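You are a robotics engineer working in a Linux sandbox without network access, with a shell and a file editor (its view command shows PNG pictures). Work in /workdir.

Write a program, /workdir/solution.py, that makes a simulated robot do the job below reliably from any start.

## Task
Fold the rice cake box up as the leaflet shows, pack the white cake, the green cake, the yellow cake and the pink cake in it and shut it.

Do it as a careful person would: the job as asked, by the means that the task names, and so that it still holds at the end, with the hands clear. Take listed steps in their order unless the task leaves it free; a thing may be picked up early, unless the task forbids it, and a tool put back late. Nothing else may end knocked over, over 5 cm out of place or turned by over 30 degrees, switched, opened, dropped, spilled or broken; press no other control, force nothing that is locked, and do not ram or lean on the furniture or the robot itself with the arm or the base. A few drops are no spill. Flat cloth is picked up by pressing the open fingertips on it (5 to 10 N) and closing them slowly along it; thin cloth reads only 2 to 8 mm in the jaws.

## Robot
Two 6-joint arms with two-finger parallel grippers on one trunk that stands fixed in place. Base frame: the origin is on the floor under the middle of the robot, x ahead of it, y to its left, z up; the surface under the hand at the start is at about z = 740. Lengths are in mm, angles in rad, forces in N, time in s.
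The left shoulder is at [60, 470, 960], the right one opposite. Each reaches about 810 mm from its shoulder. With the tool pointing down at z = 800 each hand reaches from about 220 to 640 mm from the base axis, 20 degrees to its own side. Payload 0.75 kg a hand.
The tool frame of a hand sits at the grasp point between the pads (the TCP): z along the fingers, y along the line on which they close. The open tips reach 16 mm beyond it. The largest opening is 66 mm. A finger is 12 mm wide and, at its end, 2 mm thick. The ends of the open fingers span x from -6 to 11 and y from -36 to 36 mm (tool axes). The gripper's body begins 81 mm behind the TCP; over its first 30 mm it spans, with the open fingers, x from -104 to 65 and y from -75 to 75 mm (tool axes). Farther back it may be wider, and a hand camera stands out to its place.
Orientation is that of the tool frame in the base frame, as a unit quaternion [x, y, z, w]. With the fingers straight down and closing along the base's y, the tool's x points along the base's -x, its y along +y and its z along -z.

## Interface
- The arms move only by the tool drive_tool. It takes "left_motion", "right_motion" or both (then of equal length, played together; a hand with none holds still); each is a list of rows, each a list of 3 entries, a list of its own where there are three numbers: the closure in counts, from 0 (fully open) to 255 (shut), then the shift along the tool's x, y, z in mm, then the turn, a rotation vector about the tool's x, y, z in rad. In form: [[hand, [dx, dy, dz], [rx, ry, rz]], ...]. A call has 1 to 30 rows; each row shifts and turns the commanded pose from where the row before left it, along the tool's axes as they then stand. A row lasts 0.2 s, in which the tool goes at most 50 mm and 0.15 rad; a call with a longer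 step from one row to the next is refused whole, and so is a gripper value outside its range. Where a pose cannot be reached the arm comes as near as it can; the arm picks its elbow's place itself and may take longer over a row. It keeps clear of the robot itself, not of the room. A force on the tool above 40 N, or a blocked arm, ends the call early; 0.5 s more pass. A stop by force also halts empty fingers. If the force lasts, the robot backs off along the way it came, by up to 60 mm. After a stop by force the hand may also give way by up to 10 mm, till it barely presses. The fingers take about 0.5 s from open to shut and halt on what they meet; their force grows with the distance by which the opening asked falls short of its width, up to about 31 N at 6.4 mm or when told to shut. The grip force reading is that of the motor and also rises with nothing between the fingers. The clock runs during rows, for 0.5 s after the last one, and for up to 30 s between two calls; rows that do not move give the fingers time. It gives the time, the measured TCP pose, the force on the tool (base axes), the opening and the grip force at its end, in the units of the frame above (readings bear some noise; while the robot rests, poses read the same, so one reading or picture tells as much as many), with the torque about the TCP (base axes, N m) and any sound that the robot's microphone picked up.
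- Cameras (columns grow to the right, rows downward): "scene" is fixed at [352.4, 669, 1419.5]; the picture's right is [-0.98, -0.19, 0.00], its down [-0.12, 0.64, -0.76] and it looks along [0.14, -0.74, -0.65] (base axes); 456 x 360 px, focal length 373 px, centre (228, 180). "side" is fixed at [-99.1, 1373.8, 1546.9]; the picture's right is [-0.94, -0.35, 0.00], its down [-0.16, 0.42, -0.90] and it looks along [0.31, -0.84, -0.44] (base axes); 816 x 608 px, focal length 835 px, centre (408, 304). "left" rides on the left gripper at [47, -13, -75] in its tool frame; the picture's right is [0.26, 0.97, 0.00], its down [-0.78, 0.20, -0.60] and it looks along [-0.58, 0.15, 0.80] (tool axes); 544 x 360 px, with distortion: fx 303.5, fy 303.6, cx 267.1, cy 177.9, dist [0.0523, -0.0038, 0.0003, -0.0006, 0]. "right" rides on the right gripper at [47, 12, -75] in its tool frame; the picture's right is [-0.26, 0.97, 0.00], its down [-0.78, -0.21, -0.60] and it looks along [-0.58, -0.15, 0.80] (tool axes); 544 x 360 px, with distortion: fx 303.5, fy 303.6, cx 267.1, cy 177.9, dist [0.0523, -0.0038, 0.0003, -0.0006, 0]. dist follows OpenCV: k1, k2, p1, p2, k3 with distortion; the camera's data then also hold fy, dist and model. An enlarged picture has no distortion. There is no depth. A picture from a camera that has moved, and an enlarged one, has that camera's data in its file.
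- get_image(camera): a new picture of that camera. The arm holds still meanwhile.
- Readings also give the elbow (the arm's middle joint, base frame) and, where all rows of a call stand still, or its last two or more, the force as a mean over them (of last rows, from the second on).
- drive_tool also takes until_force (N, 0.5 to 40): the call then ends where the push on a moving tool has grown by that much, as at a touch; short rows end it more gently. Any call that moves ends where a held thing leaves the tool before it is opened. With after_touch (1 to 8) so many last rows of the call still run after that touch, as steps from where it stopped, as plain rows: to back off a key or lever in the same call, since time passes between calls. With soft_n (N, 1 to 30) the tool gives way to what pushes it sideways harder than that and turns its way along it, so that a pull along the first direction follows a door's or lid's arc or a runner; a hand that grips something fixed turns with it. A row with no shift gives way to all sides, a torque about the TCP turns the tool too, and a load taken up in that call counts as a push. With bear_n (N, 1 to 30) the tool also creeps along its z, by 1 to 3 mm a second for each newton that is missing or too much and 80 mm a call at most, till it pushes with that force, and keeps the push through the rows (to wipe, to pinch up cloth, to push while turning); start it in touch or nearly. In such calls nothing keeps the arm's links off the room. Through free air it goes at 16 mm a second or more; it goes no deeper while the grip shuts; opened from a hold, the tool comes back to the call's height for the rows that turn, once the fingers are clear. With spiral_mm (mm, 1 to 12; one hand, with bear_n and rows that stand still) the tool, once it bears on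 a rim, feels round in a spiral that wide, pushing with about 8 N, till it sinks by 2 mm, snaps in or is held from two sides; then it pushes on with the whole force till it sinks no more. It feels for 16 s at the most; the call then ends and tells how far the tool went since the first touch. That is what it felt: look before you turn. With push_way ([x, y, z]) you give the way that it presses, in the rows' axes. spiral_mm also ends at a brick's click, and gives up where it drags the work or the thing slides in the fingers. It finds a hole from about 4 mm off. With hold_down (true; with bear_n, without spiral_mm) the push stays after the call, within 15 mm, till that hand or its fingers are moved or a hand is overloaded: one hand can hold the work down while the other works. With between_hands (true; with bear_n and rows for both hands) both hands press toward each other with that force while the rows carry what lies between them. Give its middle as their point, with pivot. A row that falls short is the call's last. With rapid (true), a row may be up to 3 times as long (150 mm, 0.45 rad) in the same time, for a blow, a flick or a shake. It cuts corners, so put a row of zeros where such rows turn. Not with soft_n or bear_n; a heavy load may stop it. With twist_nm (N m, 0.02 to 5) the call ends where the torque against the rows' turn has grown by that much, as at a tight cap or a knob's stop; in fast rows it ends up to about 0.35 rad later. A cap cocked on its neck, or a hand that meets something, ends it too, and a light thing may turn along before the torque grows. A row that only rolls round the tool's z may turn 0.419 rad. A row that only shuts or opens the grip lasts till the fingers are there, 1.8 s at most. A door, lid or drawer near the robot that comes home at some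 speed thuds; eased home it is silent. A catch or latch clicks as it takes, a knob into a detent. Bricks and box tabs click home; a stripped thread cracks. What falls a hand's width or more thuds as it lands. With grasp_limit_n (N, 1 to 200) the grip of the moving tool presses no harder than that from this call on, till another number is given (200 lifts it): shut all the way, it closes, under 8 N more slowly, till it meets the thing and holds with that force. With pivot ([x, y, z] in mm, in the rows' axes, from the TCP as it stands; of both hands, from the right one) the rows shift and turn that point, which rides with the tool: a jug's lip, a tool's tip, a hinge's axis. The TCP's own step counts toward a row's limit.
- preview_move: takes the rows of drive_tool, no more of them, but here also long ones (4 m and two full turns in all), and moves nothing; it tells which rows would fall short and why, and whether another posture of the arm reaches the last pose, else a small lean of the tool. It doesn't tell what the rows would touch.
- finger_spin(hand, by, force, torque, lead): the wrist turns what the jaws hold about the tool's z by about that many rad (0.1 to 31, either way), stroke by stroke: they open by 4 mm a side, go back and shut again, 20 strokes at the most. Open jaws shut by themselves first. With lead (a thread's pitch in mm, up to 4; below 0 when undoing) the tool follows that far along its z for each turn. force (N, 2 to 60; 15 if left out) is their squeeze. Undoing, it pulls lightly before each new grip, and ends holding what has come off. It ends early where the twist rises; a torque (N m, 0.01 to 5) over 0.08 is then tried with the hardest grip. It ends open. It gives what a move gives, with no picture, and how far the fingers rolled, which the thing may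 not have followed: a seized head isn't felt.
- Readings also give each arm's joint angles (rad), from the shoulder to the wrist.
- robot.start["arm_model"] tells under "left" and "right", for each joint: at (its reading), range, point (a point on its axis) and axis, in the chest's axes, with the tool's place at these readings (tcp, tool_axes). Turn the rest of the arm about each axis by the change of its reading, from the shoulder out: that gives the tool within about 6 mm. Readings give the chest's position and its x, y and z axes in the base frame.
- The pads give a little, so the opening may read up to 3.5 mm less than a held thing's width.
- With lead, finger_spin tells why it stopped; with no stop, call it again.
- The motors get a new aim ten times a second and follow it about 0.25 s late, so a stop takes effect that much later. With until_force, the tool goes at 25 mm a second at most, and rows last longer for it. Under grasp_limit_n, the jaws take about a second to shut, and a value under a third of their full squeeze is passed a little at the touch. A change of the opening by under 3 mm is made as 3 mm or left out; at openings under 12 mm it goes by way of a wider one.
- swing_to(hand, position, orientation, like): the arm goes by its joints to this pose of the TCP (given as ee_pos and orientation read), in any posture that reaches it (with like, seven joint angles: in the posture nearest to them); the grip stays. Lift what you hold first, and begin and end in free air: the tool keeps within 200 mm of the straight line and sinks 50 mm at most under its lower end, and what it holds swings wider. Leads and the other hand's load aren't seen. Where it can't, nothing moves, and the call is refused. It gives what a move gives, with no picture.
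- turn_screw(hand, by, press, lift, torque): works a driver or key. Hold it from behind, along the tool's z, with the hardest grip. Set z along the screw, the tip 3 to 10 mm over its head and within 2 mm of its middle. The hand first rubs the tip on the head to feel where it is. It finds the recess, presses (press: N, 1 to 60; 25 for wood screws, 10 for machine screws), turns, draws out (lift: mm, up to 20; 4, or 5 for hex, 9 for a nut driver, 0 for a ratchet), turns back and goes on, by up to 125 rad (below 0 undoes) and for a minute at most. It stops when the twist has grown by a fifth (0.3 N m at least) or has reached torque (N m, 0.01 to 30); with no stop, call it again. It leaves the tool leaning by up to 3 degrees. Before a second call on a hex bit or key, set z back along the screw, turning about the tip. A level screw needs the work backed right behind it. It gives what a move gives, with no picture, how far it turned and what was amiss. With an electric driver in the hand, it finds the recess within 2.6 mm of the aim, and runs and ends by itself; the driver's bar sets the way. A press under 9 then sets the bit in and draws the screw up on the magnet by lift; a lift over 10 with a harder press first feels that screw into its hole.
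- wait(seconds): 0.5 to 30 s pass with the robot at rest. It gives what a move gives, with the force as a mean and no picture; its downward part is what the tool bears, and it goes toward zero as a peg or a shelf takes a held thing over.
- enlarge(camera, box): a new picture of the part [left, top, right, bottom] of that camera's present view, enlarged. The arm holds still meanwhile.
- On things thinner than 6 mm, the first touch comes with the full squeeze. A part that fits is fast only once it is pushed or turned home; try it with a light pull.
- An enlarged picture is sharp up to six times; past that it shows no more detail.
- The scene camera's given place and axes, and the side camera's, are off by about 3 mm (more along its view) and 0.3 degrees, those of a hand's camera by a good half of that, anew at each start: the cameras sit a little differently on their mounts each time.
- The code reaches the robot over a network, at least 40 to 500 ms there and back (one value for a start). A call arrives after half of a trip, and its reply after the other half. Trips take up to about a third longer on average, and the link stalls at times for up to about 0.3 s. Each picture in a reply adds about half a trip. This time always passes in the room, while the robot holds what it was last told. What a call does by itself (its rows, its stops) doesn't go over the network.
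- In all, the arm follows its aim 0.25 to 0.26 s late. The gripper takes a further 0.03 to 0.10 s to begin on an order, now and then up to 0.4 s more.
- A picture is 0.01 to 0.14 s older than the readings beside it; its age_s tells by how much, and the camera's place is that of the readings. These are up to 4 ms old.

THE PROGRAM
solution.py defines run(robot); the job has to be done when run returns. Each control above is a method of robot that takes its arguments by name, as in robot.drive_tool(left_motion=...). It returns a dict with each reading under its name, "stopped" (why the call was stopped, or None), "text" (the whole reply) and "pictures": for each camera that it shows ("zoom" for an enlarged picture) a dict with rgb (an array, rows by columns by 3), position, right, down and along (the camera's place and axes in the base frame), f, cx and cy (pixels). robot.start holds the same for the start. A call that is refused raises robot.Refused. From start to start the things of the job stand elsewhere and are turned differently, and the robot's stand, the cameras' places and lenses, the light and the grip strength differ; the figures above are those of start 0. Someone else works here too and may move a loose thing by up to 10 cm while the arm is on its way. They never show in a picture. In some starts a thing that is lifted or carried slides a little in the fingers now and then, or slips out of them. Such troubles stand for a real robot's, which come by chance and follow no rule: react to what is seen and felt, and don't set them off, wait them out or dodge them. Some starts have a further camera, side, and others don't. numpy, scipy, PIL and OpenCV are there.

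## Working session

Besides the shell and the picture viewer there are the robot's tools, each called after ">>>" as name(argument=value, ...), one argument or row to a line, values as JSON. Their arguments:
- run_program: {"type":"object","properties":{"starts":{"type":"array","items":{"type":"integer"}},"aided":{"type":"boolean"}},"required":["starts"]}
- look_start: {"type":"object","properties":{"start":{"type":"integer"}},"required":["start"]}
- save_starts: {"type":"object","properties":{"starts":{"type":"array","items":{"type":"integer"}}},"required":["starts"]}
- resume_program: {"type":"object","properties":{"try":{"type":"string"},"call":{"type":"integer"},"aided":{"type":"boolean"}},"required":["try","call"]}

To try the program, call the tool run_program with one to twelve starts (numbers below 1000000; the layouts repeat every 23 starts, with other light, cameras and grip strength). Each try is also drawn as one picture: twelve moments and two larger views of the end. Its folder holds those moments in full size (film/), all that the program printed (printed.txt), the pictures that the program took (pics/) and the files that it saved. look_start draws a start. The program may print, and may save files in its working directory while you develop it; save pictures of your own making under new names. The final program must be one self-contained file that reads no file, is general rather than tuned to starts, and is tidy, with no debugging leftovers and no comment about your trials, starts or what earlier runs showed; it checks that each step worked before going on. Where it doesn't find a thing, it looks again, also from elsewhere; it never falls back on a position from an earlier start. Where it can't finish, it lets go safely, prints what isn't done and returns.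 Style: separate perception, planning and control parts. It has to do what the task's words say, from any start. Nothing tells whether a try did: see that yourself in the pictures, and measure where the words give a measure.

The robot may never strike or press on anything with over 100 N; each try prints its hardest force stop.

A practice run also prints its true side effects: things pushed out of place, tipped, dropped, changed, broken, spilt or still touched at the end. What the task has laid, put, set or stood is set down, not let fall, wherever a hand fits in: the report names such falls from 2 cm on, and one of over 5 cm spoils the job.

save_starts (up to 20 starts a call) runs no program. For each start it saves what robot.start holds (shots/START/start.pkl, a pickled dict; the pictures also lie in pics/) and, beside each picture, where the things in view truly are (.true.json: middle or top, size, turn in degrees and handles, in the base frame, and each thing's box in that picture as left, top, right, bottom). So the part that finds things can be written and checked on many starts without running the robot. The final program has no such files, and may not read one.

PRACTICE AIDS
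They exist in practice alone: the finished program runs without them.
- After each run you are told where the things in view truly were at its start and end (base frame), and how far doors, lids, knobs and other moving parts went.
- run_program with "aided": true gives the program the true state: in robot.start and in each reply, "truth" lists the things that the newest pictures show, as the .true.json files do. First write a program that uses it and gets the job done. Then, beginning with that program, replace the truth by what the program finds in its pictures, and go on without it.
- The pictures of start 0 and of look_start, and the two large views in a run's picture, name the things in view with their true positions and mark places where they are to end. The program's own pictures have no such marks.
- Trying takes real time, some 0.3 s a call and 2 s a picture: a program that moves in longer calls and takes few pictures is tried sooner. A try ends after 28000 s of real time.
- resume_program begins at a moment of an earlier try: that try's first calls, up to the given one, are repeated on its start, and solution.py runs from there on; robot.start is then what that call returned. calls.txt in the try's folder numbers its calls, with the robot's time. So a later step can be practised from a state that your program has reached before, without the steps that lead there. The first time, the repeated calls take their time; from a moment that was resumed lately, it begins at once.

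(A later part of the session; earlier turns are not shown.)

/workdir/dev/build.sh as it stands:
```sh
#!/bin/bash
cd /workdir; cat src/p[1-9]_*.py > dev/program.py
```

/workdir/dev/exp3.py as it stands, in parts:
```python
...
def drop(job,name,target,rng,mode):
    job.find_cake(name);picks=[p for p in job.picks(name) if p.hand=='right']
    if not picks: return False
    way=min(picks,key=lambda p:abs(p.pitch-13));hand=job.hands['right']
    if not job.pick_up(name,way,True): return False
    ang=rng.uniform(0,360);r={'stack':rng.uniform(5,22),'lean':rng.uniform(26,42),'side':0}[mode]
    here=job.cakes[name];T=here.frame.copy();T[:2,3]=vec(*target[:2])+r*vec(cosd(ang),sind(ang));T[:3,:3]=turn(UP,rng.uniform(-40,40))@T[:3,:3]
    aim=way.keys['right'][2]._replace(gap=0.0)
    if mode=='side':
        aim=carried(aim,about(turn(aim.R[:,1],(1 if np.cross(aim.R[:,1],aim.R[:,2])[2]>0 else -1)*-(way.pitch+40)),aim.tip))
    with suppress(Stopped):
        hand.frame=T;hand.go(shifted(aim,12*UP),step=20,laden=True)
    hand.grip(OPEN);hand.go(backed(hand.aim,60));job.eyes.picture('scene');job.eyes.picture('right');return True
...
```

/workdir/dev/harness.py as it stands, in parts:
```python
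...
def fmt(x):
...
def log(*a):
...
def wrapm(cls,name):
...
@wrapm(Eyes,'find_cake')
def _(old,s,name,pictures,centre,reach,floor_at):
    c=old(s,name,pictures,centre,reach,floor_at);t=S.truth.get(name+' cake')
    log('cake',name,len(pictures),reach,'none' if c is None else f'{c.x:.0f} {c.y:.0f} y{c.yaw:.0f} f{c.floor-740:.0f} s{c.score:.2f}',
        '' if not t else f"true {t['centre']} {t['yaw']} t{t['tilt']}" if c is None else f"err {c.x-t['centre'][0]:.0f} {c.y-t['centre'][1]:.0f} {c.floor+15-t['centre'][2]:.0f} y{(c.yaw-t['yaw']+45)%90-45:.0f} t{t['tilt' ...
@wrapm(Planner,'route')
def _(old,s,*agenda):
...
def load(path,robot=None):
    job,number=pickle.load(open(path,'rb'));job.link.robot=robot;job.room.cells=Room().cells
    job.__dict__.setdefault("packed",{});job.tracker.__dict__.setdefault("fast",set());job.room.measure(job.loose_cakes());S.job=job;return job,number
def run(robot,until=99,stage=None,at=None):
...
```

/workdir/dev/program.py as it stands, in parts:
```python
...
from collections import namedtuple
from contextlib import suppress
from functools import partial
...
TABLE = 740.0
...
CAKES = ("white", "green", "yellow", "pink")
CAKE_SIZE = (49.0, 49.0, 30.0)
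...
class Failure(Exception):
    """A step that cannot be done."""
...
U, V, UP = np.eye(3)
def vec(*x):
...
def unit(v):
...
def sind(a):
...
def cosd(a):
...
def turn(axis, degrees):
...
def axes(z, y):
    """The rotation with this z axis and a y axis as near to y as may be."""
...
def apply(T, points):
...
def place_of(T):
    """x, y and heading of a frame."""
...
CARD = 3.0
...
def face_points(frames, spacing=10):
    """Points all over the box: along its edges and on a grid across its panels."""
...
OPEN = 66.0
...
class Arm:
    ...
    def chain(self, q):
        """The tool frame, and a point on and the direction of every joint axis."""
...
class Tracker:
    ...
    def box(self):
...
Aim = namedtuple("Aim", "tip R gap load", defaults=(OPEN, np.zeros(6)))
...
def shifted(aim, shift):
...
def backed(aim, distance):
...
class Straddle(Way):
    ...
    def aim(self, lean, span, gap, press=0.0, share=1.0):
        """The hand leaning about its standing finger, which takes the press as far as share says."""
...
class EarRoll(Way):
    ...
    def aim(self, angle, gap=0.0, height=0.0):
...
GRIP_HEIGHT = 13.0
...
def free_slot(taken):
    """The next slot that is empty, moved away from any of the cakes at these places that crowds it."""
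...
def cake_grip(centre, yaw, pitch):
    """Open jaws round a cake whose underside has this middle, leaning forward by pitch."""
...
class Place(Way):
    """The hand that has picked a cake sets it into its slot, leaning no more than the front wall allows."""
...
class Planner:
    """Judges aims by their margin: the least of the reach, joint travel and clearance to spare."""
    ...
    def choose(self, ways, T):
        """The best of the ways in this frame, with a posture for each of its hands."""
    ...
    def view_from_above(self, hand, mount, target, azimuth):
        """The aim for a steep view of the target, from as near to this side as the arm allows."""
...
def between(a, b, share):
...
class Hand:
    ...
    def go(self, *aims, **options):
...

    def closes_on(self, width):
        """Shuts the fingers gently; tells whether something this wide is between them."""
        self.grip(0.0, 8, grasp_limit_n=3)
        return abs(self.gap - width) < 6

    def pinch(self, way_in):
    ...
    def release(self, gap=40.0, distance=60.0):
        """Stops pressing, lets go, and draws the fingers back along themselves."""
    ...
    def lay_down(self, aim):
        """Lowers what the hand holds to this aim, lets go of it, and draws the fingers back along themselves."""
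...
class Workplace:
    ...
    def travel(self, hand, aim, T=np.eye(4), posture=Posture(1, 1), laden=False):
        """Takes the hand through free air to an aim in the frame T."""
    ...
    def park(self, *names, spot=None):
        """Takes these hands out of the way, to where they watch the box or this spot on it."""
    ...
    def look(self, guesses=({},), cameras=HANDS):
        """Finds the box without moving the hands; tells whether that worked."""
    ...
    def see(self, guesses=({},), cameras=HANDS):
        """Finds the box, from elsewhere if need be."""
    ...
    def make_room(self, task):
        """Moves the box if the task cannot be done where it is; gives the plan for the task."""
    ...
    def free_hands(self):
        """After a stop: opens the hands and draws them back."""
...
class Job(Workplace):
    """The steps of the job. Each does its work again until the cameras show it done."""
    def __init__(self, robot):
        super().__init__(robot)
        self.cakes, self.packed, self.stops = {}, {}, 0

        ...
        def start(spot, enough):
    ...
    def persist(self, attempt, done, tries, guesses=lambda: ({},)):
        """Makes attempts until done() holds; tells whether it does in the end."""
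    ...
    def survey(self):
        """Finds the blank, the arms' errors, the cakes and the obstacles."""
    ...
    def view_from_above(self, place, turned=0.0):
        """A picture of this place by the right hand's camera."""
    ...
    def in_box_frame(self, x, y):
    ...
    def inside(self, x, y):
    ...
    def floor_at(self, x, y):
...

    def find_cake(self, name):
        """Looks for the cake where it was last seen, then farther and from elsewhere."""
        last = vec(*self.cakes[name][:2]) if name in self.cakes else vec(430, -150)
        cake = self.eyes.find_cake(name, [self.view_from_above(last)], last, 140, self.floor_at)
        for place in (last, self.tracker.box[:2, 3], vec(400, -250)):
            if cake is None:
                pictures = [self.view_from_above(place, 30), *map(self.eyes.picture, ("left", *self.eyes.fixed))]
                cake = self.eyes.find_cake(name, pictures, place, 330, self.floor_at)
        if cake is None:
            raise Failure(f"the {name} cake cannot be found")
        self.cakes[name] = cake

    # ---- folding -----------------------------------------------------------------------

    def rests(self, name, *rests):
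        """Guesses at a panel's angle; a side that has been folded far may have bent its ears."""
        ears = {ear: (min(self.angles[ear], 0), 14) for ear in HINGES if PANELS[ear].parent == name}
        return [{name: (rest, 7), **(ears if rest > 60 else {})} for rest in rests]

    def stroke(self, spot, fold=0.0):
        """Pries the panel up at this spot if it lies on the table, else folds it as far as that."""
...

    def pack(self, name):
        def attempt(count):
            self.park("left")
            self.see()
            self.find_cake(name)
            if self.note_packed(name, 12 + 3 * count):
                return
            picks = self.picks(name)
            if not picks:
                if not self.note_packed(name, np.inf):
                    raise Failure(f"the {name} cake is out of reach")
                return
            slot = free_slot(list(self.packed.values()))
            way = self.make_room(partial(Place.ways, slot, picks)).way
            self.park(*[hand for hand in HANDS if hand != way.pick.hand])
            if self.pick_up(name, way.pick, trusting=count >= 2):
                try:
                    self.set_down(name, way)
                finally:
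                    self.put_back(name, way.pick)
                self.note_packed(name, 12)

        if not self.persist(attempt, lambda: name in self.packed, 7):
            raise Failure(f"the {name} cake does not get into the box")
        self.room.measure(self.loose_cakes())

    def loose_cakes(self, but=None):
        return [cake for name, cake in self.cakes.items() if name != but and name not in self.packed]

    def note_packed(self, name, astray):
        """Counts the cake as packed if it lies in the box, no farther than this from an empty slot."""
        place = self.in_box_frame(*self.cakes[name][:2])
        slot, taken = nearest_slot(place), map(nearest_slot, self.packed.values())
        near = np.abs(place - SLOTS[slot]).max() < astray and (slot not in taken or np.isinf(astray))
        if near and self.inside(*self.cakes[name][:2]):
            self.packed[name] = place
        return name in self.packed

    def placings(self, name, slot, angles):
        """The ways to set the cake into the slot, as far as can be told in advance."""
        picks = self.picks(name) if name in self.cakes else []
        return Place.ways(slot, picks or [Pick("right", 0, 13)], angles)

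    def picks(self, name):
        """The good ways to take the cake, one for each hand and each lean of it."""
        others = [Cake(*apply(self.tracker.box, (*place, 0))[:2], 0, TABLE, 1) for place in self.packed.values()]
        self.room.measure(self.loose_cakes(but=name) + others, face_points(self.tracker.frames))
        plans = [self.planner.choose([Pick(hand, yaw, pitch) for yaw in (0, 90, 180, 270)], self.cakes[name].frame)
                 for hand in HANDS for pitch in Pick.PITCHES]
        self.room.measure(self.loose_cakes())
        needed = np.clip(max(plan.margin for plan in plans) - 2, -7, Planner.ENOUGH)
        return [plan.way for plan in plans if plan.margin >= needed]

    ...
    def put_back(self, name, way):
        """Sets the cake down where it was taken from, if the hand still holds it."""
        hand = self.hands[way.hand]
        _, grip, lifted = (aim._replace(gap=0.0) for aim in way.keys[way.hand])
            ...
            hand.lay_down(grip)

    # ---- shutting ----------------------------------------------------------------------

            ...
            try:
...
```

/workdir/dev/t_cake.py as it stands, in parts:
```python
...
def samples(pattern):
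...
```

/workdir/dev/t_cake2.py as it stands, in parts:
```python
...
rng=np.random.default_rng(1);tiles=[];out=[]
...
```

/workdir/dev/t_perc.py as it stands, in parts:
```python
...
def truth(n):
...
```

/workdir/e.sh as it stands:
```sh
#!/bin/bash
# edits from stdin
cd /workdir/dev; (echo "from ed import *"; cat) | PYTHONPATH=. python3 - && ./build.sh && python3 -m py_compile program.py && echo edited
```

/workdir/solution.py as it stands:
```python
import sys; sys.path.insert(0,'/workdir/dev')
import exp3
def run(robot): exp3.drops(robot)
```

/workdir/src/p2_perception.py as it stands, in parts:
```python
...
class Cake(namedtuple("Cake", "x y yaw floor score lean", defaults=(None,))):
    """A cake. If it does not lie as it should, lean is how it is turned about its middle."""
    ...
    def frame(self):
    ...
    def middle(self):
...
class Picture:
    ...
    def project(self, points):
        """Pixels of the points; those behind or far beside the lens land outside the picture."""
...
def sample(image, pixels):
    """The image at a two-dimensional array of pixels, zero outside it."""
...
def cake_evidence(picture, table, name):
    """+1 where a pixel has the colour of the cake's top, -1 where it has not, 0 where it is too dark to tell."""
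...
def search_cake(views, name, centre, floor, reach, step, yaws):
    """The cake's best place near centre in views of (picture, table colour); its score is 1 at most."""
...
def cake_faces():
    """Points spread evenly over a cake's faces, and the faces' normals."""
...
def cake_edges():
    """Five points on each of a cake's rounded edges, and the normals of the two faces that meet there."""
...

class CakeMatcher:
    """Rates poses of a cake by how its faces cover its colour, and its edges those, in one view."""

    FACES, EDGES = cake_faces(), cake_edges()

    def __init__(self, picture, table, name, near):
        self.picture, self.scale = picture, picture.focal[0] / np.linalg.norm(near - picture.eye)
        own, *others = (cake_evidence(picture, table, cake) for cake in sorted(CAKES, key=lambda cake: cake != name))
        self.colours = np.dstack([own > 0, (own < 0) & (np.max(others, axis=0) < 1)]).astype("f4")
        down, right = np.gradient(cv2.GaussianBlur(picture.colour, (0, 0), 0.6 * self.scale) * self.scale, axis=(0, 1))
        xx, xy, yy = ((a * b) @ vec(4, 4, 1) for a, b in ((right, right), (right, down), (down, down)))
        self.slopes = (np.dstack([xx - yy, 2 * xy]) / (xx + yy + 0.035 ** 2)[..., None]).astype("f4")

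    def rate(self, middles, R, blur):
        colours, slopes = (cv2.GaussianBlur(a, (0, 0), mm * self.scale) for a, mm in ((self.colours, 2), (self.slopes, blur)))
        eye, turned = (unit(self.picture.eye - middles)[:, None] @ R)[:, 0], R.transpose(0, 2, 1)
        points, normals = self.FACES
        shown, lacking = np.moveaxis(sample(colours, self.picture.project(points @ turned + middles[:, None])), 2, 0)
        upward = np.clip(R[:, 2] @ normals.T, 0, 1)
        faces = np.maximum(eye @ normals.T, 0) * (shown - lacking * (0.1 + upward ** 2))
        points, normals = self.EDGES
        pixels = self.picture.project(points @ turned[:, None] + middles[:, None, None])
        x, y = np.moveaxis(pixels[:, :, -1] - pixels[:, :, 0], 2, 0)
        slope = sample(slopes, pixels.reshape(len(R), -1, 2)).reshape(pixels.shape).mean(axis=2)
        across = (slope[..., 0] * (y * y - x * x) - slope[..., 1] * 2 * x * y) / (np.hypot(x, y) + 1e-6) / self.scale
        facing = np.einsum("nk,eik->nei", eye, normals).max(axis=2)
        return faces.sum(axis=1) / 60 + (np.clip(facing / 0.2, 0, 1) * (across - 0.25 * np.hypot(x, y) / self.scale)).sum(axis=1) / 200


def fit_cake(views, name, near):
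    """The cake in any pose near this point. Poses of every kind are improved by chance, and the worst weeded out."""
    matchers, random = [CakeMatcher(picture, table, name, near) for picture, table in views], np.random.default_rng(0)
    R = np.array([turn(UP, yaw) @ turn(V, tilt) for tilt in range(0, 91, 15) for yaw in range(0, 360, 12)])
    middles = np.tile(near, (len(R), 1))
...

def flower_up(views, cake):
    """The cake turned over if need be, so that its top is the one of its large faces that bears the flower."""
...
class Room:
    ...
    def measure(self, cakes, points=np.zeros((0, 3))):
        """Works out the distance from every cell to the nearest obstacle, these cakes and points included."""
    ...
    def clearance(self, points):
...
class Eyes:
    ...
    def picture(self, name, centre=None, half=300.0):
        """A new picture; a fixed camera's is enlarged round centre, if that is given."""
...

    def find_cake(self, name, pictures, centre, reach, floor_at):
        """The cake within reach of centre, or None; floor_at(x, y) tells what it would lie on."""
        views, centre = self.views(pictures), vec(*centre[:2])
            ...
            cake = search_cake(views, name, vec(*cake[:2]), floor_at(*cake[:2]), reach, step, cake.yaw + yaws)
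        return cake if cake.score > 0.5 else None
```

```bash
cd /workdir; sed -n 83,96p src/p3_planning.py; sed -n 322,382p src/p3_planning.py; sed -n 455,647p src/p3_planning.py
```

```text
class Way:
    """One way of doing a task. keys holds some aims of each hand that it uses, from its approach on.

    It suits the box's headings within these bounds, and its work no nearer to the shoulder than this.
    sweep holds points that the card passes through meanwhile. Of two ways, that of less effort is liked.
    """

    flips = bends = (1, -1)
    headings, nearest, effort = (-np.inf, np.inf), 0.0, 0.0
    keys, sweep = {}, np.zeros((0, 3))




GRIP_HEIGHT = 13.0
SLOTS = np.array([(38, 34.5), (-24, 34.5), (38, -34.5), (-24, -34.5)])


def nearest_slot(place):
    return int(np.linalg.norm(SLOTS - place, axis=1).argmin())


def free_slot(taken):
    """The next slot that is empty, moved away from any of the cakes at these places that crowds it."""
    slot = np.delete(SLOTS, [nearest_slot(place) for place in taken], axis=0)[0]
    for place in taken:
        apart, wanted = slot - place, SLOTS[0] - SLOTS[3]
        axis = int(np.argmax(np.abs(apart) / wanted))
        slot[axis] += np.sign(apart[axis]) * max(0, wanted[axis] - 2 - abs(apart[axis]))
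    return np.clip(slot, (-33, -45), (45, 45))


def cake_grip(centre, yaw, pitch):
    """Open jaws round a cake whose underside has this middle, leaning forward by pitch."""
    ahead = vec(cosd(yaw), sind(yaw), 0)
    return Aim(centre + GRIP_HEIGHT * UP, axes(ahead * sind(pitch) - UP * cosd(pitch), np.cross(UP, ahead)))


class Pick(Way):
    """A hand takes a cake by two opposite faces; the aims are in the cake's frame."""

    flips = bends = (1,)
    PITCHES = 6, 13, 20, 27, 34, 41

    def __init__(self, hand, yaw, pitch):
        self.hand, self.pitch, self.grip = hand, pitch, cake_grip(np.zeros(3), yaw, pitch)
        self.keys = {hand: [backed(self.grip, 70), self.grip, shifted(self.grip, 50 * UP)]}


class Place(Way):
    """The hand that has picked a cake sets it into its slot, leaning no more than the front wall allows."""

    flips = bends = (1,)

    @classmethod
    def ways(cls, slot, picks, angles):
        """The ways that lean about as much as one of these picks, so that the cake comes down nearly level."""
        ways = []
        for hand, pitch in itertools.product(HANDS, (13, 20, 27, 33)):
            alike = [pick for pick in picks if pick.hand == hand and abs(pick.pitch - pitch) <= 14]
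            if alike:
                ways.append(cls(slot, pitch, min(alike, key=lambda pick: abs(pick.pitch - pitch))))
        return ways

    def __init__(self, slot, pitch, pick):
        self.slot, self.pitch, self.pick = slot, pitch, pick
        self.effort = abs(pitch - 20) / 4 + abs(pitch - pick.pitch) / 2
        self.keys = {pick.hand: [self.aim(66), self.aim(0)]}

    def aim(self, height):
        return cake_grip(vec(*self.slot, CARD + height), 0, self.pitch)._replace(gap=0.0)


FINGERTIP_BALLS = np.array([(0, y, 12, 4) for y in (-34, 0, 34)], float)
CAKE_BALLS = np.array([(x, y, 14, 16) for x in (-12, 12) for y in (-12, 12)], float)


def viewpoint(mount, eye, target):
    """The aim at which a hand's camera is at eye and looks at target."""
    along = unit(target - eye)
    right = unit(np.cross(along, UP))
    return aim_of(frame(np.column_stack([right, np.cross(along, right), along]), eye) @ inverse(mount))


def ball_centres(tcp, R, balls):
    return tcp[..., None, :] + balls[:, :3] @ np.swapaxes(R, -1, -2)


def joint_path(start, goal):
    """Joint readings from start to goal. The wrist straightens while the forearm rolls, or the hand would swing wide."""
    share = np.linspace(0, 1, int(np.abs(goal - start).max() / 0.08) + 2)
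    path, roll = start + share[:, None] * (goal - start), np.clip(abs(goal[3] - start[3]), 0.01, 2.7)
    pointing = (1 - share) * abs(start[4]) + share * abs(goal[4]) * np.exp(1j * roll)
    if roll > 0.8:
        path[:, 3::2] = start[3::2] + np.angle(pointing)[:, None] / roll * (goal - start)[3::2]
        path[:, 4] = np.sign(goal[4]) * np.maximum(np.abs(pointing), min(0.3, abs(start[4]), abs(goal[4])))
    return path


class Planner:
    """Judges aims by their margin: the least of the reach, joint travel and clearance to spare."""

    ENOUGH, COMFORT, AMPLE = 6.0, 10.0, 22.0
    GRID, HEADINGS = vec(14, 14, 6), (-30, 85)

    def __init__(self, tracker, room):
        self.tracker, self.room = tracker, room

    def reach(self, hand, aims, frames, posture):
        """The margin of these aims in each of the frames, and the joint angles in degrees."""
        arm, R = self.tracker.arms[hand], frames[:, None, :3, :3]
        tools = np.array([tool_of(aim, posture.flip) for aim in aims])
        tcp, R = (R @ tools[:, :3, 3:])[..., 0] + frames[:, None, :3, 3], R @ tools[:, :3, :3]
        q, spare, forearm = arm.solve(tcp, R, posture.bend)
        q = np.degrees(np.unwrap(wrap(q - self.tracker.state[Tracker.OFFSET[hand]]), axis=1))
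        low, high = np.degrees(arm.limits.T)
        travel = (np.minimum(q - low, high - q) - vec(4, 2, 4, 6, 5, 6)) * vec(2, 3, 2, 2, 2, 2)
        margin = np.minimum.reduce([travel.min(axis=2), 2 * (spare - 3), 2 * (np.abs(q[..., 4]) - 11)]).min(axis=1)
        near = margin > -10
        balls = ball_centres(tcp[near], R[near], HAND_BALLS)
        clear = self.room.clearance(balls) - HAND_BALLS[:, 3]
        clear[..., 4:] = np.minimum(clear[..., 4:], balls[..., 4:, 2] - TABLE - HAND_BALLS[4:, 3])
        clear = np.minimum(clear, np.linalg.norm(balls[..., :2] - arm.shoulder[:2], axis=-1) - 135)
        clear = np.minimum(clear.min(axis=2), self.room.clearance(forearm[near]) - 40).min(axis=1, initial=self.AMPLE)
        margin[near] = np.minimum(margin[near], clear)
        return margin, q

    def suits(self, way, frames):
        """The margin to the way's own bounds, to the card striking something and to the wrists crossing."""
        heading = np.degrees(np.arctan2(frames[:, 1, 0], frames[:, 0, 0]))
        spare = [2 * (heading - way.headings[0]), 2 * (way.headings[1] - heading)]
        spare += [self.room.clearance(frames[:, :3, :3] @ point + frames[:, :3, 3]) - 12 for point in way.sweep]
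        for hand, aims in way.keys.items():
            work = frames[:, :2, :3] @ aims[1].tip + frames[:, :2, 3]
            spare.append((np.linalg.norm(work - self.tracker.arms[hand].shoulder[:2], axis=1) - way.nearest) / 2)
        if len(way.keys) == 2:
            left, right = ([backed(aim, 216).tip for aim in way.keys[hand]] @ frames[:, 1, :3].T for hand in HANDS)
            spare.append(left.min(axis=0) - right.max(axis=0) - 37)
        return np.min(spare, axis=0) + self.ENOUGH

    def leeway(self, frames):
        """The margin of the box itself, as it is now folded, to the things round it."""
        outline = edge_points(panel_frames(np.eye(4), self.tracker.angles))[::4]
        points = outline @ np.swapaxes(frames[:, :3, :3], 1, 2) + frames[:, None, :3, 3]
        return self.room.clearance(points).min(axis=1) - 8

    def margins(self, ways, frames):
        """The margin of the best way in each of the frames."""
        def best(way, hand, part):
            return np.max([self.reach(hand, way.keys[hand], part, Posture(flip, bend))[0]
                           for flip in way.flips for bend in way.bends], axis=0)

        return np.concatenate([
            np.max([np.min([best(way, hand, part) for hand in way.keys] + [self.suits(way, part)], axis=0)
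                    for way in ways], axis=0)
            for part in np.array_split(frames, len(frames) // 2000 + 1)])

    def choose(self, ways, T):
        """The best of the ways in this frame, with a posture for each of its hands."""
        plans = []
        for index, way in enumerate(ways):
            margin, strain, postures = self.suits(way, T[None])[0], way.effort, {}
            for hand, aims in way.keys.items():
                options = []
                for posture in itertools.starmap(Posture, itertools.product(way.flips, way.bends)):
                    spare, q = self.reach(hand, aims, T[None], posture)
                    cost = np.abs(q[0]).mean(axis=0) @ vec(0, 0, 0, 0.02, 0, 0.01) + 4 * (posture.bend < 0)
                    options.append((spare[0] - cost, spare[0], cost, posture))
                _, spare, cost, postures[hand] = max(options)
                margin, strain = min(margin, spare), strain + cost
            plans.append((margin - strain, Plan(margin, index, way, postures)))
        return max(plans, key=lambda plan: plan[0])[1]

    def free_places(self, fineness):
        """A grid of places round the present one, the steps that it takes to slide the box to each, and its leeway."""
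        here = place_of(self.tracker.box)
        places = here + self.GRID / fineness * (np.moveaxis(np.indices((47, 47, 51)), 0, -1) - (23, 23, 25))
        shoulders = np.array([arm.shoulder[:2] for arm in self.tracker.arms.values()])
        stretch = np.linalg.norm(places[..., None, :2] - shoulders, axis=-1).min(axis=-1)
        balance = places[..., 0] + np.minimum(0, 80 * cosd(places[..., 2]))
        start = 23, 23, 25
        free = (stretch <= max(560, stretch[start])) & (balance >= min(250, balance[start]))
        low, high = self.HEADINGS if Slide.walls(self.tracker.angles) else (here[2], here[2])
        free &= (places[..., 2] >= min(low, here[2])) & (places[..., 2] <= max(high, here[2]))
        leeway = np.zeros(free.shape)
        for k in range(free.shape[2]):
            leeway[:, :, k][free[:, :, k]] = self.leeway(on_table(*places[:, :, k][free[:, :, k]].T))
        free &= leeway >= min(4, leeway[start] - 1)
        grip = np.zeros(free.shape)
        grip[free] = self.margins(Slide.ways(np.eye(4)[None], self.tracker.angles), on_table(*places[free].T))
        free &= grip >= min(4, grip[start] - 1)
        steps, front = np.full(free.shape, np.inf), np.zeros(free.shape, bool)
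        front[start] = True
        for count in itertools.count():
            steps[front] = count
            front = ndimage.maximum_filter(front, 3) & free & np.isinf(steps)
            if not front.any():
                return places, steps, leeway

    def route(self, agenda, fineness):
        """Places to slide the box through, to where the first task and as many as may be of the next can be done."""
        places, steps, leeway = self.free_places(fineness)
        cells = np.argwhere(np.isfinite(steps))
        frames, leeway = on_table(*places[tuple(cells.T)].T), leeway[tuple(cells.T)]
        score, open_to = -0.6 / fineness * steps[tuple(cells.T)], np.arange(len(cells))
        for count, ways in enumerate(agenda):
            margin = np.minimum(self.margins(ways, frames[open_to]), leeway[open_to])
            good = margin >= (self.COMFORT if count else min(self.COMFORT, margin.max() - 2))
            open_to = open_to[good]
            score[open_to] += (8 + np.minimum(margin[good], 18)) * 0.85 ** count if count else 1000 + 2 * margin[good]
            if not good.any():
                break
        goal, start = cells[score.argmax()], np.argwhere(steps == 0)[0]
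        path, length = [goal], int(steps[tuple(goal)])
        for count in range(length - 1, -1, -1):
            options = np.argwhere(steps == count)
            options = options[np.abs(options - path[-1]).max(axis=1) <= 1]
            path.append(options[np.linalg.norm(options - start - (goal - start) * count / length, axis=1).argmin()])
        route = places[tuple(np.array(path[::-1]).T)]
        route[1:-1] = (route[:-2] + route[1:-1] + route[2:]) / 3
        return route

    def passage(self, hand, start, goal, laden):
        """Tool frames from one set of joint readings to another, raised over whatever lies between."""
        tools = np.array([self.tracker.tool(hand, q) for q in joint_path(start, goal)])
        balls = np.vstack([HAND_BALLS, CAKE_BALLS if laden else FINGERTIP_BALLS])
        lifts = np.arange(0, 200, 6.0)
        points = ball_centres(tools[:, :3, 3], tools[:, :3, :3], balls) + lifts[:, None, None, None] * UP
        box = cKDTree(face_points(self.tracker.frames)).query(points, distance_upper_bound=60)[0]
        clear = np.minimum.reduce([box, self.room.clearance(points) - 8, points[..., 2] - TABLE])
        clear = (clear - balls[:, 3]).min(axis=2)
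        blocked = clear < np.minimum(12, clear.max(axis=0) - 1)
        raised = tools.copy()
        raised[:, 2, 3] += ndimage.maximum_filter1d(((lifts + 6)[:, None] * blocked).max(axis=0), 3)
        return [*raised, tools[-1]]

    def view(self, hand, mount, target, azimuth, elevation, distance):
        """The aim that shows the target to the hand's camera from there, its margin and its joint angles."""
        ahead = turn(UP, azimuth) @ unit((target - self.tracker.arms[hand].shoulder) * vec(1, 1, 0))
        aim = viewpoint(mount, target + distance * (sind(elevation) * UP - cosd(elevation) * ahead), target)
        margin, q = self.reach(hand, [aim], np.eye(4)[None], Posture(1, 1))
        return aim, margin[0], np.radians(q[0, 0])

    def view_from_above(self, hand, mount, target, azimuth):
        """The aim for a steep view of the target, from as near to this side as the arm allows."""
        options = []
        for aside, elevation in itertools.product(range(-30, 31, 15), range(35, 86, 10)):
            aim, margin, q = self.view(hand, mount, target, azimuth + aside, elevation, 290 / sind(elevation))
            options.append((min(margin, 18) - abs(aside) / 6 - abs(elevation - 65) / 5 - 6 * max(0, abs(q[3]) - 1), aim))
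        return max(options, key=lambda option: option[0])[1]

    def tour(self, hand, mount, start, count):
        """High views of the blank from postures that differ as much as may be."""
        side, views = 1 if hand == "left" else -1, []
        for u, *where in itertools.product((-80, 50, 180), range(-60, 61, 30), (42, 60, 78), (290, 370)):
            aim, margin, q = self.view(hand, mount, apply(self.tracker.box, u * U), *where)
            x, y, z = aim.tip
            if margin > 14 and abs(q[3]) < 1.6 and z > TABLE + 150 and 260 < x < 480 and side * (y - 90) > -90 and y < 430:
                views.append((q, aim))
        postures, chosen = [start], []
        while views and len(chosen) < count:
            novelty = [min(np.linalg.norm((q - seen) * vec(2, 2, 2, 1, 1, 0.6)) for seen in postures) for q, _ in views]
            q, aim = views.pop(int(np.argmax(novelty)))
            postures.append(q)
            chosen.append(aim)
        return chosen
```

```bash
cd /workdir; cp -r src src_ctx16; ./e.sh <<'E'
sub(p1,"from contextlib import suppress","from contextlib import contextmanager, suppress")
# ---- perception
between(p2,"class CakeMatcher:","def fit_cake(",'''class CakeMatcher:
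    """Rates poses of a cake in one view: its faces should show its colour, and its edges lie on edges."""

    FACES, EDGES = cake_faces(), cake_edges()

    def __init__(self, picture, table, name, near):
        self.picture, self.scale = picture, picture.focal[0] / np.linalg.norm(near - picture.eye)
        own, *others = (cake_evidence(picture, table, cake) for cake in sorted(CAKES, key=lambda cake: cake != name))
        self.colours = self.blurred(np.dstack([own > 0, (own < 0) & (np.max(others, axis=0) < 1)]), 2)
        down, right = np.gradient(self.blurred(picture.colour, 0.6) * self.scale, axis=(0, 1))
        xx, xy, yy = ((a * b) @ vec(4, 4, 1) for a, b in ((right, right), (right, down), (down, down)))
        self.slopes = np.dstack([xx - yy, 2 * xy]) / (xx + yy + 0.035 ** 2)[..., None]

    def blurred(self, image, mm):
        return cv2.GaussianBlur(image.astype("f4"), (0, 0), mm * self.scale)

    def rate(self, middles, R, blur):
        eye, turned = (unit(self.picture.eye - middles)[:, None] @ R)[:, 0], R.transpose(0, 2, 1)
        points, normals = self.FACES
        pixels = self.picture.project(points @ turned + middles[:, None])
        shown, lacking = np.moveaxis(sample(self.colours, pixels), 2, 0)
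        upward = np.clip(R[:, 2] @ normals.T, 0, 1)
        faces = np.maximum(eye @ normals.T, 0) * (shown - lacking * (0.1 + upward ** 2))
        points, normals = self.EDGES
        pixels = self.picture.project(points @ turned[:, None] + middles[:, None, None])
        x, y = np.moveaxis(pixels[:, :, -1] - pixels[:, :, 0], 2, 0) / self.scale
        slope = sample(self.blurred(self.slopes, blur), pixels.reshape(len(R), -1, 2)).reshape(pixels.shape).mean(axis=2)
        across = (slope[..., 0] * (y * y - x * x) - slope[..., 1] * 2 * x * y) / (np.hypot(x, y) + 1e-6)
        visible = np.clip(np.einsum("nk,eik->nei", eye, normals).max(axis=2) / 0.2, 0, 1)
        return faces.sum(axis=1) / 60 + (visible * (across - 0.25 * np.hypot(x, y))).sum(axis=1) / 200


''')
sub(p2,'''    def find_cake(self, name, pictures, centre, reach, floor_at):
        """The cake within reach of centre, or None; floor_at(x, y) tells what it would lie on."""''','''    def find_cake(self, name, pictures, centre, reach, floor_at, least=0.5):
        """The cake lying flat within reach of centre, or None; floor_at(x, y) tells what it would lie on."""''')
sub(p2,'''        return cake if cake.score > 0.5 else None''','''        return cake if cake.score > least else None

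    def examine_cake(self, name, pictures, near, floor_at):
        """The cake near this point, however it lies, or None. The pictures must show it from several sides."""
        views = self.views(pictures)
        cake = flower_up(views, fit_cake(views, name, near))
        floor = floor_at(cake.x, cake.y)
        if cake.lean[2, 2] > cosd(15) and cake.floor < floor + 9:
            cake = Cake(cake.x, cake.y, place_of(frame(cake.lean, 0))[2], np.clip(cake.floor, TABLE, floor), cake.score)
        return cake if cake.score > 0.35 else None''')
# ---- planning
between(p3,"def cake_grip(","class Place(Way):",'''def cake_grip(centre, across, pitch):
    """Open jaws round a cake whose underside has this middle. They close along across, and lean forward by pitch."""
    ahead = unit(np.cross(across, UP))
    return Aim(centre + GRIP_HEIGHT * UP, axes(ahead * sind(pitch) - np.cross(ahead, across) * cosd(pitch), across))


class Pick(Way):
    """A hand takes a cake by two opposite faces; the aims are in the cake's frame."""

    flips = bends = (1,)
    SIDES, PITCHES = np.array([V, -U, -V, U]), (6, 13, 20, 27, 34, 41)

    def __init__(self, hand, across, pitch):
        self.hand, self.pitch, self.grip = hand, pitch, cake_grip(np.zeros(3), across, pitch)
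        self.keys = {hand: [backed(self.grip, 70), self.grip, shifted(self.grip, 50 * UP)]}

    @property
    def fingertips(self):
        return self.grip.tip + np.outer((-34, 34), self.grip.R[:, 1])


''')
sub(p3,"cake_grip(vec(*self.slot, CARD + height), 0, self.pitch)","cake_grip(vec(*self.slot, CARD + height), V, self.pitch)")
sub(p3,'''    def free_places(self, fineness):''','''    def righting(self, cake, home):
        """How to take a cake that lies askew and set it down at home: two plans, and the tilt that it is left with.

        Tilted by 40 degrees or less, it settles upright. One that is upside down goes onto its side first.
        """
        options, pitches = [], range(-48, 49, 12)
        for hand in HANDS:
            takes = [self.choose([Pick(hand, across, pitch)], cake.frame)
                     for across in Pick.SIDES @ cake.lean.T if abs(across[2]) < 0.72 for pitch in pitches]
            puts = [self.choose([Pick(hand, turn(UP, yaw) @ V, pitch) for yaw in range(0, 360, 20)], home.frame)
                    for pitch in pitches]
            for take, put in itertools.product(takes, puts):
                tilt = np.degrees(np.arccos(np.clip(put.way.grip.R[2] @ take.way.grip.R.T @ cake.lean[:, 2], -1, 1)))
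                spare = take.margin, put.margin, self.room.clearance(apply(cake.frame, take.way.fingertips)).min()
                effort = np.interp(tilt, (0, 40, 60, 100, 125), (0, 6, 25, 25, 45)) + 20 * abs(take.way.grip.R[2, 1])
                effort += (abs(take.way.pitch) + abs(put.way.pitch)) / 20
                options.append((3 * np.minimum(spare, self.ENOUGH).sum() - effort, take, put, tilt))
        return max(options, key=lambda option: option[0])[1:]

    def free_places(self, fineness):''')
# ---- control
sub(p4,'''    def closes_on(self, width):
        """Shuts the fingers gently; tells whether something this wide is between them."""
        self.grip(0.0, 8, grasp_limit_n=3)
        return abs(self.gap - width) < 6
''','''    def holds(self, width):
        return abs(self.gap - width) < 6

    def closes_on(self, width):
        """Shuts the fingers gently; tells whether something this wide is between them."""
        self.grip(0.0, 8, grasp_limit_n=3)
        return self.holds(width)
''')
# ---- job
sub(p5,"self.cakes, self.packed, self.stops = {}, {}, 0","self.cakes, self.homes, self.packed, self.stops = {}, {}, {}, 0")
between(p5,"    def find_cake(self, name):","    # ---- folding",'''    def find_cake(self, name, closely):
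        """Looks for the cake where it was last seen, then closely, farther and from elsewhere."""
        last = vec(*self.cakes[name][:2]) if name in self.cakes else vec(430, -150)
        cake = None if closely else self.eyes.find_cake(name, [self.view_from_above(last)], last, 140, self.floor_at)
        for place, reach in itertools.chain(*(((last, reach), (self.tracker.box[:2, 3], reach)) for reach in (330, 130))):
            if cake is None:
                pictures = [self.view_from_above(place, 30), *map(self.eyes.picture, ("left", *self.eyes.fixed))]
                likely = self.eyes.find_cake(name, pictures, place, reach, self.floor_at, least=0.2)
                cake = likely and self.examine(name, likely.middle)
        if cake is None:
            raise Failure(f"the {name} cake cannot be found")
        self.cakes[name] = cake

    def examine(self, name, near):
        """Looks at the cake from all sides, and at the packed ones too, as it may have struck them."""
        above = [self.view_from_above(near, turned) for turned in (-60, 0, 60)]
        for other, place in self.packed.items():
            seen = self.eyes.find_cake(other, above, apply(self.tracker.box, (*place, 0)), 25, self.floor_at)
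            self.packed[other] = self.in_box_frame(seen.x, seen.y) if seen else place
        pictures = above + [self.eyes.picture(camera, near, 150) for camera in self.eyes.fixed]
        return self.eyes.examine_cake(name, pictures, near, self.floor_at)

''')
between(p5,"    def pack(self, name):","    def loose_cakes(",'''    def pack(self, name):
        def attempt(count):
            self.park("left")
            self.see()
            self.find_cake(name, closely=name in self.homes or count > 2)
            if self.cakes[name].lean is None:
                within_reach = self.note_packed(name, 12 + 3 * count) or self.carry_in(name, trusting=count >= 2)
            else:
                within_reach = self.put_right(name)
            if not within_reach and not self.note_packed(name, np.inf):
                raise Failure(f"the {name} cake is out of reach")

        if not self.persist(attempt, lambda: name in self.packed, 9):
            raise Failure(f"the {name} cake does not get into the box")
        self.room.measure(self.loose_cakes())

    def carry_in(self, name, trusting):
        """Takes a cake that lies flat to the next slot; tells whether it is within reach."""
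        picks = self.picks(name)
        if picks:
            way = self.make_room(partial(Place.ways, free_slot(list(self.packed.values())), picks)).way
            if self.look_closely(name, way.pick, trusting) and self.pick_up(name, way.pick):
                try:
                    self.set_down(name, way)
                finally:
                    self.put_back(way.pick, self.cakes[name].frame)
        return bool(picks)

    def put_right(self, name):
        """Takes a cake that lies askew back to its old place, and turns it up; tells whether it is within reach."""
        cake = self.cakes[name]
        home = self.homes.get(name, cake._replace(floor=self.floor_at(cake.x, cake.y), lean=None))
        with self.among_others(name):
            take, put, tilt = self.planner.righting(cake, home)
        if min(take.margin, put.margin) < -7:
            return False
        self.hover(take.way, cake.frame)
        if self.pick_up(name, take.way):
            self.cakes[name] = home
            rise = (CAKE_SIZE[0] * sind(tilt) + CAKE_SIZE[2] * (abs(cosd(tilt)) - 1)) / 2
            self.put_back(put.way, home._replace(floor=home.floor + rise + 2).frame)
        return True

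''')
sub(p5,'''[Pick("right", 0, 13)]''','''[Pick("right", V, 13)]''')
between(p5,"    def picks(self, name):","    # ---- shutting",'''    @contextmanager
    def among_others(self, name):
        """Makes the box and all cakes but this one the obstacles, for the time being."""
        packed = [Cake(*apply(self.tracker.box, (*place, 0))[:2], 0, TABLE, 1) for place in self.packed.values()]
        self.room.measure(self.loose_cakes(but=name) + packed, face_points(self.tracker.frames))
        yield
        self.room.measure(self.loose_cakes())

    def picks(self, name):
        """The good ways to take the cake, one for each hand and each lean of it."""
        with self.among_others(name):
            plans = [self.planner.choose([Pick(hand, across, pitch) for across in Pick.SIDES], self.cakes[name].frame)
                     for hand in HANDS for pitch in Pick.PITCHES]
        needed = np.clip(max(plan.margin for plan in plans) - 2, -7, Planner.ENOUGH)
        return [plan.way for plan in plans if plan.margin >= needed]

    def hover(self, way, T):
        self.park(*[hand for hand in HANDS if hand != way.hand])
        self.travel(self.hands[way.hand], way.keys[way.hand][0], T)

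    def look_closely(self, name, way, trusting):
        """Brings the hand over the cake; tells whether that is still in its place.

        Glare can spoil the close look. If trusting, the look taken just before it will then do.
        """
        cake = self.cakes[name]
        self.hover(way, cake.frame)
        seen = self.eyes.find_cake(name, [self.eyes.picture(way.hand)], cake, 40, lambda x, y: cake.floor)
        seen = seen or (cake if trusting else None)
        if seen is None or np.hypot(seen.x - cake.x, seen.y - cake.y) > 20:
            return False
        self.cakes[name] = seen._replace(yaw=cake.yaw + (seen.yaw - cake.yaw + 45) % 90 - 45)
        return True

    def pick_up(self, name, way):
        """Takes the cake under the hand; tells whether the hand has got it."""
        hand, cake = self.hands[way.hand], self.cakes[name]
        _, grip, lifted = way.keys[way.hand]
        hand.frame = cake.frame
        if cake.lean is None:
            self.homes.setdefault(name, cake)
        hand.go(backed(grip, 32), learn=0.8)
        hand.go(grip, step=12, learn=0.6)
        if not hand.closes_on(CAKE_SIZE[0]):
            hand.release(OPEN, 70)
            return False
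        hand.go(lifted._replace(gap=0.0), step=20, laden=True)
        return True

    def set_down(self, name, way):
        """Sets the held cake into its slot, if that is still within reach, and counts it once it is seen there."""
        hand = self.hands[way.pick.hand]
        for _ in range(3):
            self.travel(hand, way.aim(66), self.tracker.box, laden=True)
            if not (self.look() and hand.holds(CAKE_SIZE[0])) or self.planner.choose([way], self.tracker.box).margin < -5:
                return
            hand.frame = self.tracker.box
            if np.linalg.norm(hand.aim.tip - way.aim(66).tip) < 12:
                hand.go(way.aim(52), way.aim(40), step=15, learn=0.8, laden=True)
                hand.go(way.aim(12), step=10, learn=0.6, laden=True)
                hand.lay_down(way.aim(1))
                self.look()
                slot = apply(self.tracker.box, (*way.slot, 0))
                seen = self.eyes.find_cake(name, self.eyes.pictures(HANDS), slot, 40, self.floor_at)
                if seen:
                    self.cakes[name] = seen
                    self.note_packed(name, 12)
                return

    def put_back(self, way, T):
        """If the hand still holds a cake, sets it down in this frame, as the way would take it from there."""
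        hand = self.hands[way.hand]
        _, grip, lifted = (aim._replace(gap=0.0) for aim in way.keys[way.hand])
        if hand.servo.gap == 0 and hand.closes_on(CAKE_SIZE[0]):
            self.travel(hand, lifted, T, laden=True)
            hand.lay_down(grip)

''')
E
cat dev/t_cake2.py; ls runs | grep 094 | head -20; ls runs/094*/sample* | wc -l
```

```text
edited
from t_cake import *
def draw(p,cake):
    im=np.ascontiguousarray(p.rgb).copy();c=np.array(list(itertools.product((-.5,.5),repeat=3)))*CAKE_SIZE;px=p.project(c@cake.lean.T+cake.middle)
    for i,j in itertools.combinations(range(8),2):
        if (c[i]!=c[j]).sum()==1: cv2.line(im,tuple((px[i]*16).astype(int)),tuple((px[j]*16).astype(int)),(0,0,255) if c[i,2]>0 and c[j,2]>0 else (0,0,0),1,cv2.LINE_AA,4)
    return im
rng=np.random.default_rng(1);tiles=[];out=[]
for tag,n,v,t,frames in samples(sys.argv[1]):
    c=vec(*t[n]['centre']);near=Cake(*(c[:2]+rng.uniform(-15,15,2)),0,762,0)
    v=v[:int(sys.argv[2])];t0=time.process_time();f=flower_up(v,fit_cake(v,n,near.middle))
    out.append(f"{tag} {n} {(f.middle-c).round().astype(int)} t{np.degrees(np.arccos(f.lean[2,2])):.0f}/{t[n]['tilt']} s{f.score:.2f}")
    tiles.append(np.vstack([crop(p,c,draw(p,f)) for p,_ in v[:3]]))
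print('; '.join(out),f'{time.process_time()-t0:.1f}s');cv2.imwrite('/tmp/m.png',np.hstack(tiles[:13])[...,::-1])
094_start100
094_start102
094_start104
094_start107
094_start93
094_start94
094_start96
094_start97
15
```

```bash
cd /workdir; python3 - <<'E'
import re
p='dev/harness.py';s=open(p).read()
s=s.replace("def _(old,s,name,pictures,centre,reach,floor_at):\n    c=old(s,name,pictures,centre,reach,floor_at);","def _(old,s,name,pictures,centre,reach,floor_at,**k):\n    c=old(s,name,pictures,centre,reach,floor_at,**k);")
s=s.replace("@wrapm(Planner,'route')","""def draw_cake(p,cake):
    im=np.ascontiguousarray(p.rgb).copy();c=np.array(list(itertools.product((-.5,.5),repeat=3)))*CAKE_SIZE
    px=p.project(c@(turn(UP,cake.yaw) if cake.lean is None else cake.lean).T+cake.middle)
    for i,j in itertools.combinations(range(8),2):
        if (c[i]!=c[j]).sum()==1: cv2.line(im,tuple((px[i]*16).astype(int)),tuple((px[j]*16).astype(int)),(0,0,255) if c[i,2]>0 and c[j,2]>0 else (0,0,0),1,cv2.LINE_AA,4)
    return im
@wrapm(Eyes,'examine_cake')
def _(old,s,name,pictures,near,floor_at):
    c=old(s,name,pictures,near,floor_at);t=S.truth.get(name+' cake');n=pictures[-1].n
    views=s.views(pictures);truth={k:dict(S.truth[k+' cake']) for k in CAKES if k+' cake' in S.truth}
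    for p,_ in views: p.rgb=p.rgb.copy()
    pickle.dump((views,truth,s.tracker.frames,name,near),open(f'exam_{n:04d}.pkl','wb'))
    if c: cv2.imwrite(f'exam_{n:04d}.jpg',np.hstack([draw_cake(p,c) for p in pictures[:3]])[...,::-1])
    log('EXAM',name,'none' if c is None else f"{c.x:.0f} {c.y:.0f} f{c.floor-740:.0f} s{c.score:.2f} "+('flat' if c.lean is None else f"tilt{np.degrees(np.arccos(c.lean[2,2])):.0f}"),
        '' if not t else f"true {t['centre']} t{t['tilt']} near{fmt(near)}" if c is None else f"err {fmt((c.middle-t['centre']).round())} t{t['tilt']}",'inbox' if c and S.job.inside(c.x,c.y) else '');return c
@wrapm(Planner,'righting')
def _(old,s,cake,home):
    t=time.process_time();a,b,tilt=r=old(s,cake,home)
    log('RIGHT',a.way.hand,f'take p{a.way.pitch} m{a.margin:.0f} roll{np.degrees(np.arcsin(a.way.grip.R[2,1])):.0f} tips{s.room.clearance(apply(cake.frame,a.way.fingertips)).min():.0f} put p{b.way.pitch} m{b.margin:.0f} tilt{tilt:.0f} {time.process_time()-t:.1f}s');return r
@wrapm(Planner,'route')""")
s=s.replace('job.__dict__.setdefault("packed",{});','job.__dict__.setdefault("packed",{});job.__dict__.setdefault("homes",{});')
open(p,'w').write(s)
p='dev/exp3.py';s=open(p).read()
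s=s.replace("job.find_cake(name);","job.find_cake(name,False);").replace("if not job.pick_up(name,way,True): return False","if not (job.look_closely(name,way,True) and job.pick_up(name,way)): return False")
s+='''
def recover(job,name):
    for i in range(5):
        try:
            job.find_cake(name,True)
            if job.cakes[name].lean is None: log('DONE',name,i,S.truth[name+' cake']['tilt']);print(name,'flat after',i,'true tilt',S.truth[name+' cake']['tilt']);return
            if not job.put_right(name): log('UNREACHABLE');print(name,'unreachable');return
        except Stopped as e: log('stopped',e);job.free_hands()
        except Failure as e: log('FAILED',e);print(name,e);return
    print(name,'not righted')
def rescues(robot):
    job=Job(robot);S.job=job;job.survey();rng=np.random.default_rng(int(abs(robot.start['right_ee_pos'][0])*10))
    a,b,c,d=rng.permutation(CAKES);job.park('left')
    if drop(job,a,job.cakes[b],rng,rng.choice(['stack','lean','lean'])): recover(job,a)
    if drop(job,c,job.cakes[d],rng,'lean') if rng.random()<.5 else drop(job,c,job.cakes[c],rng,'side'): recover(job,c)
'''
open(p,'w').write(s)
E
printf "import sys; sys.path.insert(0,'/workdir/dev')\nimport exp3\ndef run(robot): exp3.rescues(robot)\n" > solution.py
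cd dev; cat t_cake.py | head -20; cat > t_rough.py <<'E'
from t_cake import *
out=[]
for tag,n,v,t,frames in samples(sys.argv[1]):
    c=vec(*t[n]['centre']);views=[v[1]]+v[3:];centre=c[:2]+vec(60,-40)
    cake=search_cake(views,n,centre,752,330,3.0,(0,30,60))
    for reach, step, yaws in ((24, 2.0, np.arange(-45, 45, 9)), (6, 1.0, np.arange(-9, 10, 3))):
        cake = search_cake(views, n, vec(*cake[:2]), 752, reach, step, cake.yaw + yaws)
    out.append(f"{tag} {n} {(cake.middle-c).round().astype(int)} t{t[n]['tilt']} s{cake.score:.2f}")
print('; '.join(out))
E
python3 t_rough.py '094*'; python3 t_cake2.py '094*' 5
```

```text
from harness import *
import sys
def samples(pattern):
    for f in sorted(glob.glob(f'/workdir/runs/{pattern}/sample_*.pkl')):
        views,truth,frames=pickle.load(open(f,'rb'));tag=f.split('_')[-1][:-4]
        name=next(l.split()[3] for l in open(os.path.dirname(f)+'/log.txt') if l.split()[1:3]==['sample',tag])
        yield f.split('/')[-2][9:]+tag,name,views,truth,frames
def crop(p,c,im=None,r=55):
    px=p.project(c);s=p.focal[0]/np.linalg.norm(c-p.eye)*r/60
    return cv2.warpAffine(p.rgb if im is None else im,np.array([[s,0,px[0]-60*s],[0,s,px[1]-60*s]]),(120,120),flags=cv2.WARP_INVERSE_MAP|cv2.INTER_LINEAR)
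if __name__=='__main__':
    tiles=[np.vstack([crop(p,vec(*t[n]['centre'])) for p,_ in v[:3]]) for _,n,v,t,_ in samples('094*')]
    cv2.imwrite('/tmp/m.png',np.hstack(tiles[:13])[...,::-1])
100a green [-4 -4 10] t3 s0.89; 100c pink [-5 -4 12] t0 s0.90; 102a green [ 1 41 12] t0 s0.93; 102c white [ 9 -4 -9] t90 s0.54; 104a pink [ 1 -1 12] t180 s0.91; 104c white [ 3 -3  0] t0 s0.85; 107c white [-5  0 12] t180 s0.75; 93a green [ 14   8 -30] t0 s0.74; 93c pink [0 1 0] t0 s0.96; 94a green [-5  7 12] t180 s0.80; 94c yellow [-2 -2  0] t0 s0.92; 96a white [  4  -2 -15] t29 s0.74; 96c green [195 -13   0] t0 s0.18; 97a pink [  5   2 -30] t0 s0.62; 97c white [ 3 -1  0] t0 s0.85
100a green [-1 -2  1] t5/3 s0.69; 100c pink [-3 -2  1] t3/0 s0.67; 102a green [ 2 -3  1] t0/0 s0.74; 102c white [ 1 -3  0] t90/90 s0.58; 104a pink [ 3 -2  0] t177/180 s0.98; 104c white [ 3 -2  0] t1/0 s0.77; 107c white [-5  0 -2] t178/180 s0.77; 93a green [ 0  0 -1] t0/0 s0.89; 93c pink [0 1 0] t1/0 s0.82; 94a green [-2 -2  1] t178/180 s0.92; 94c yellow [-2 -3  0] t7/0 s0.88; 96a white [-1  0 -1] t27/29 s0.75; 96c green [ 46  26 -22] t56/0 s-0.18; 97a pink [ 3 -2  1] t1/0 s0.92; 97c white [ 3 -2  1] t2/0 s0.66 2.4s
```

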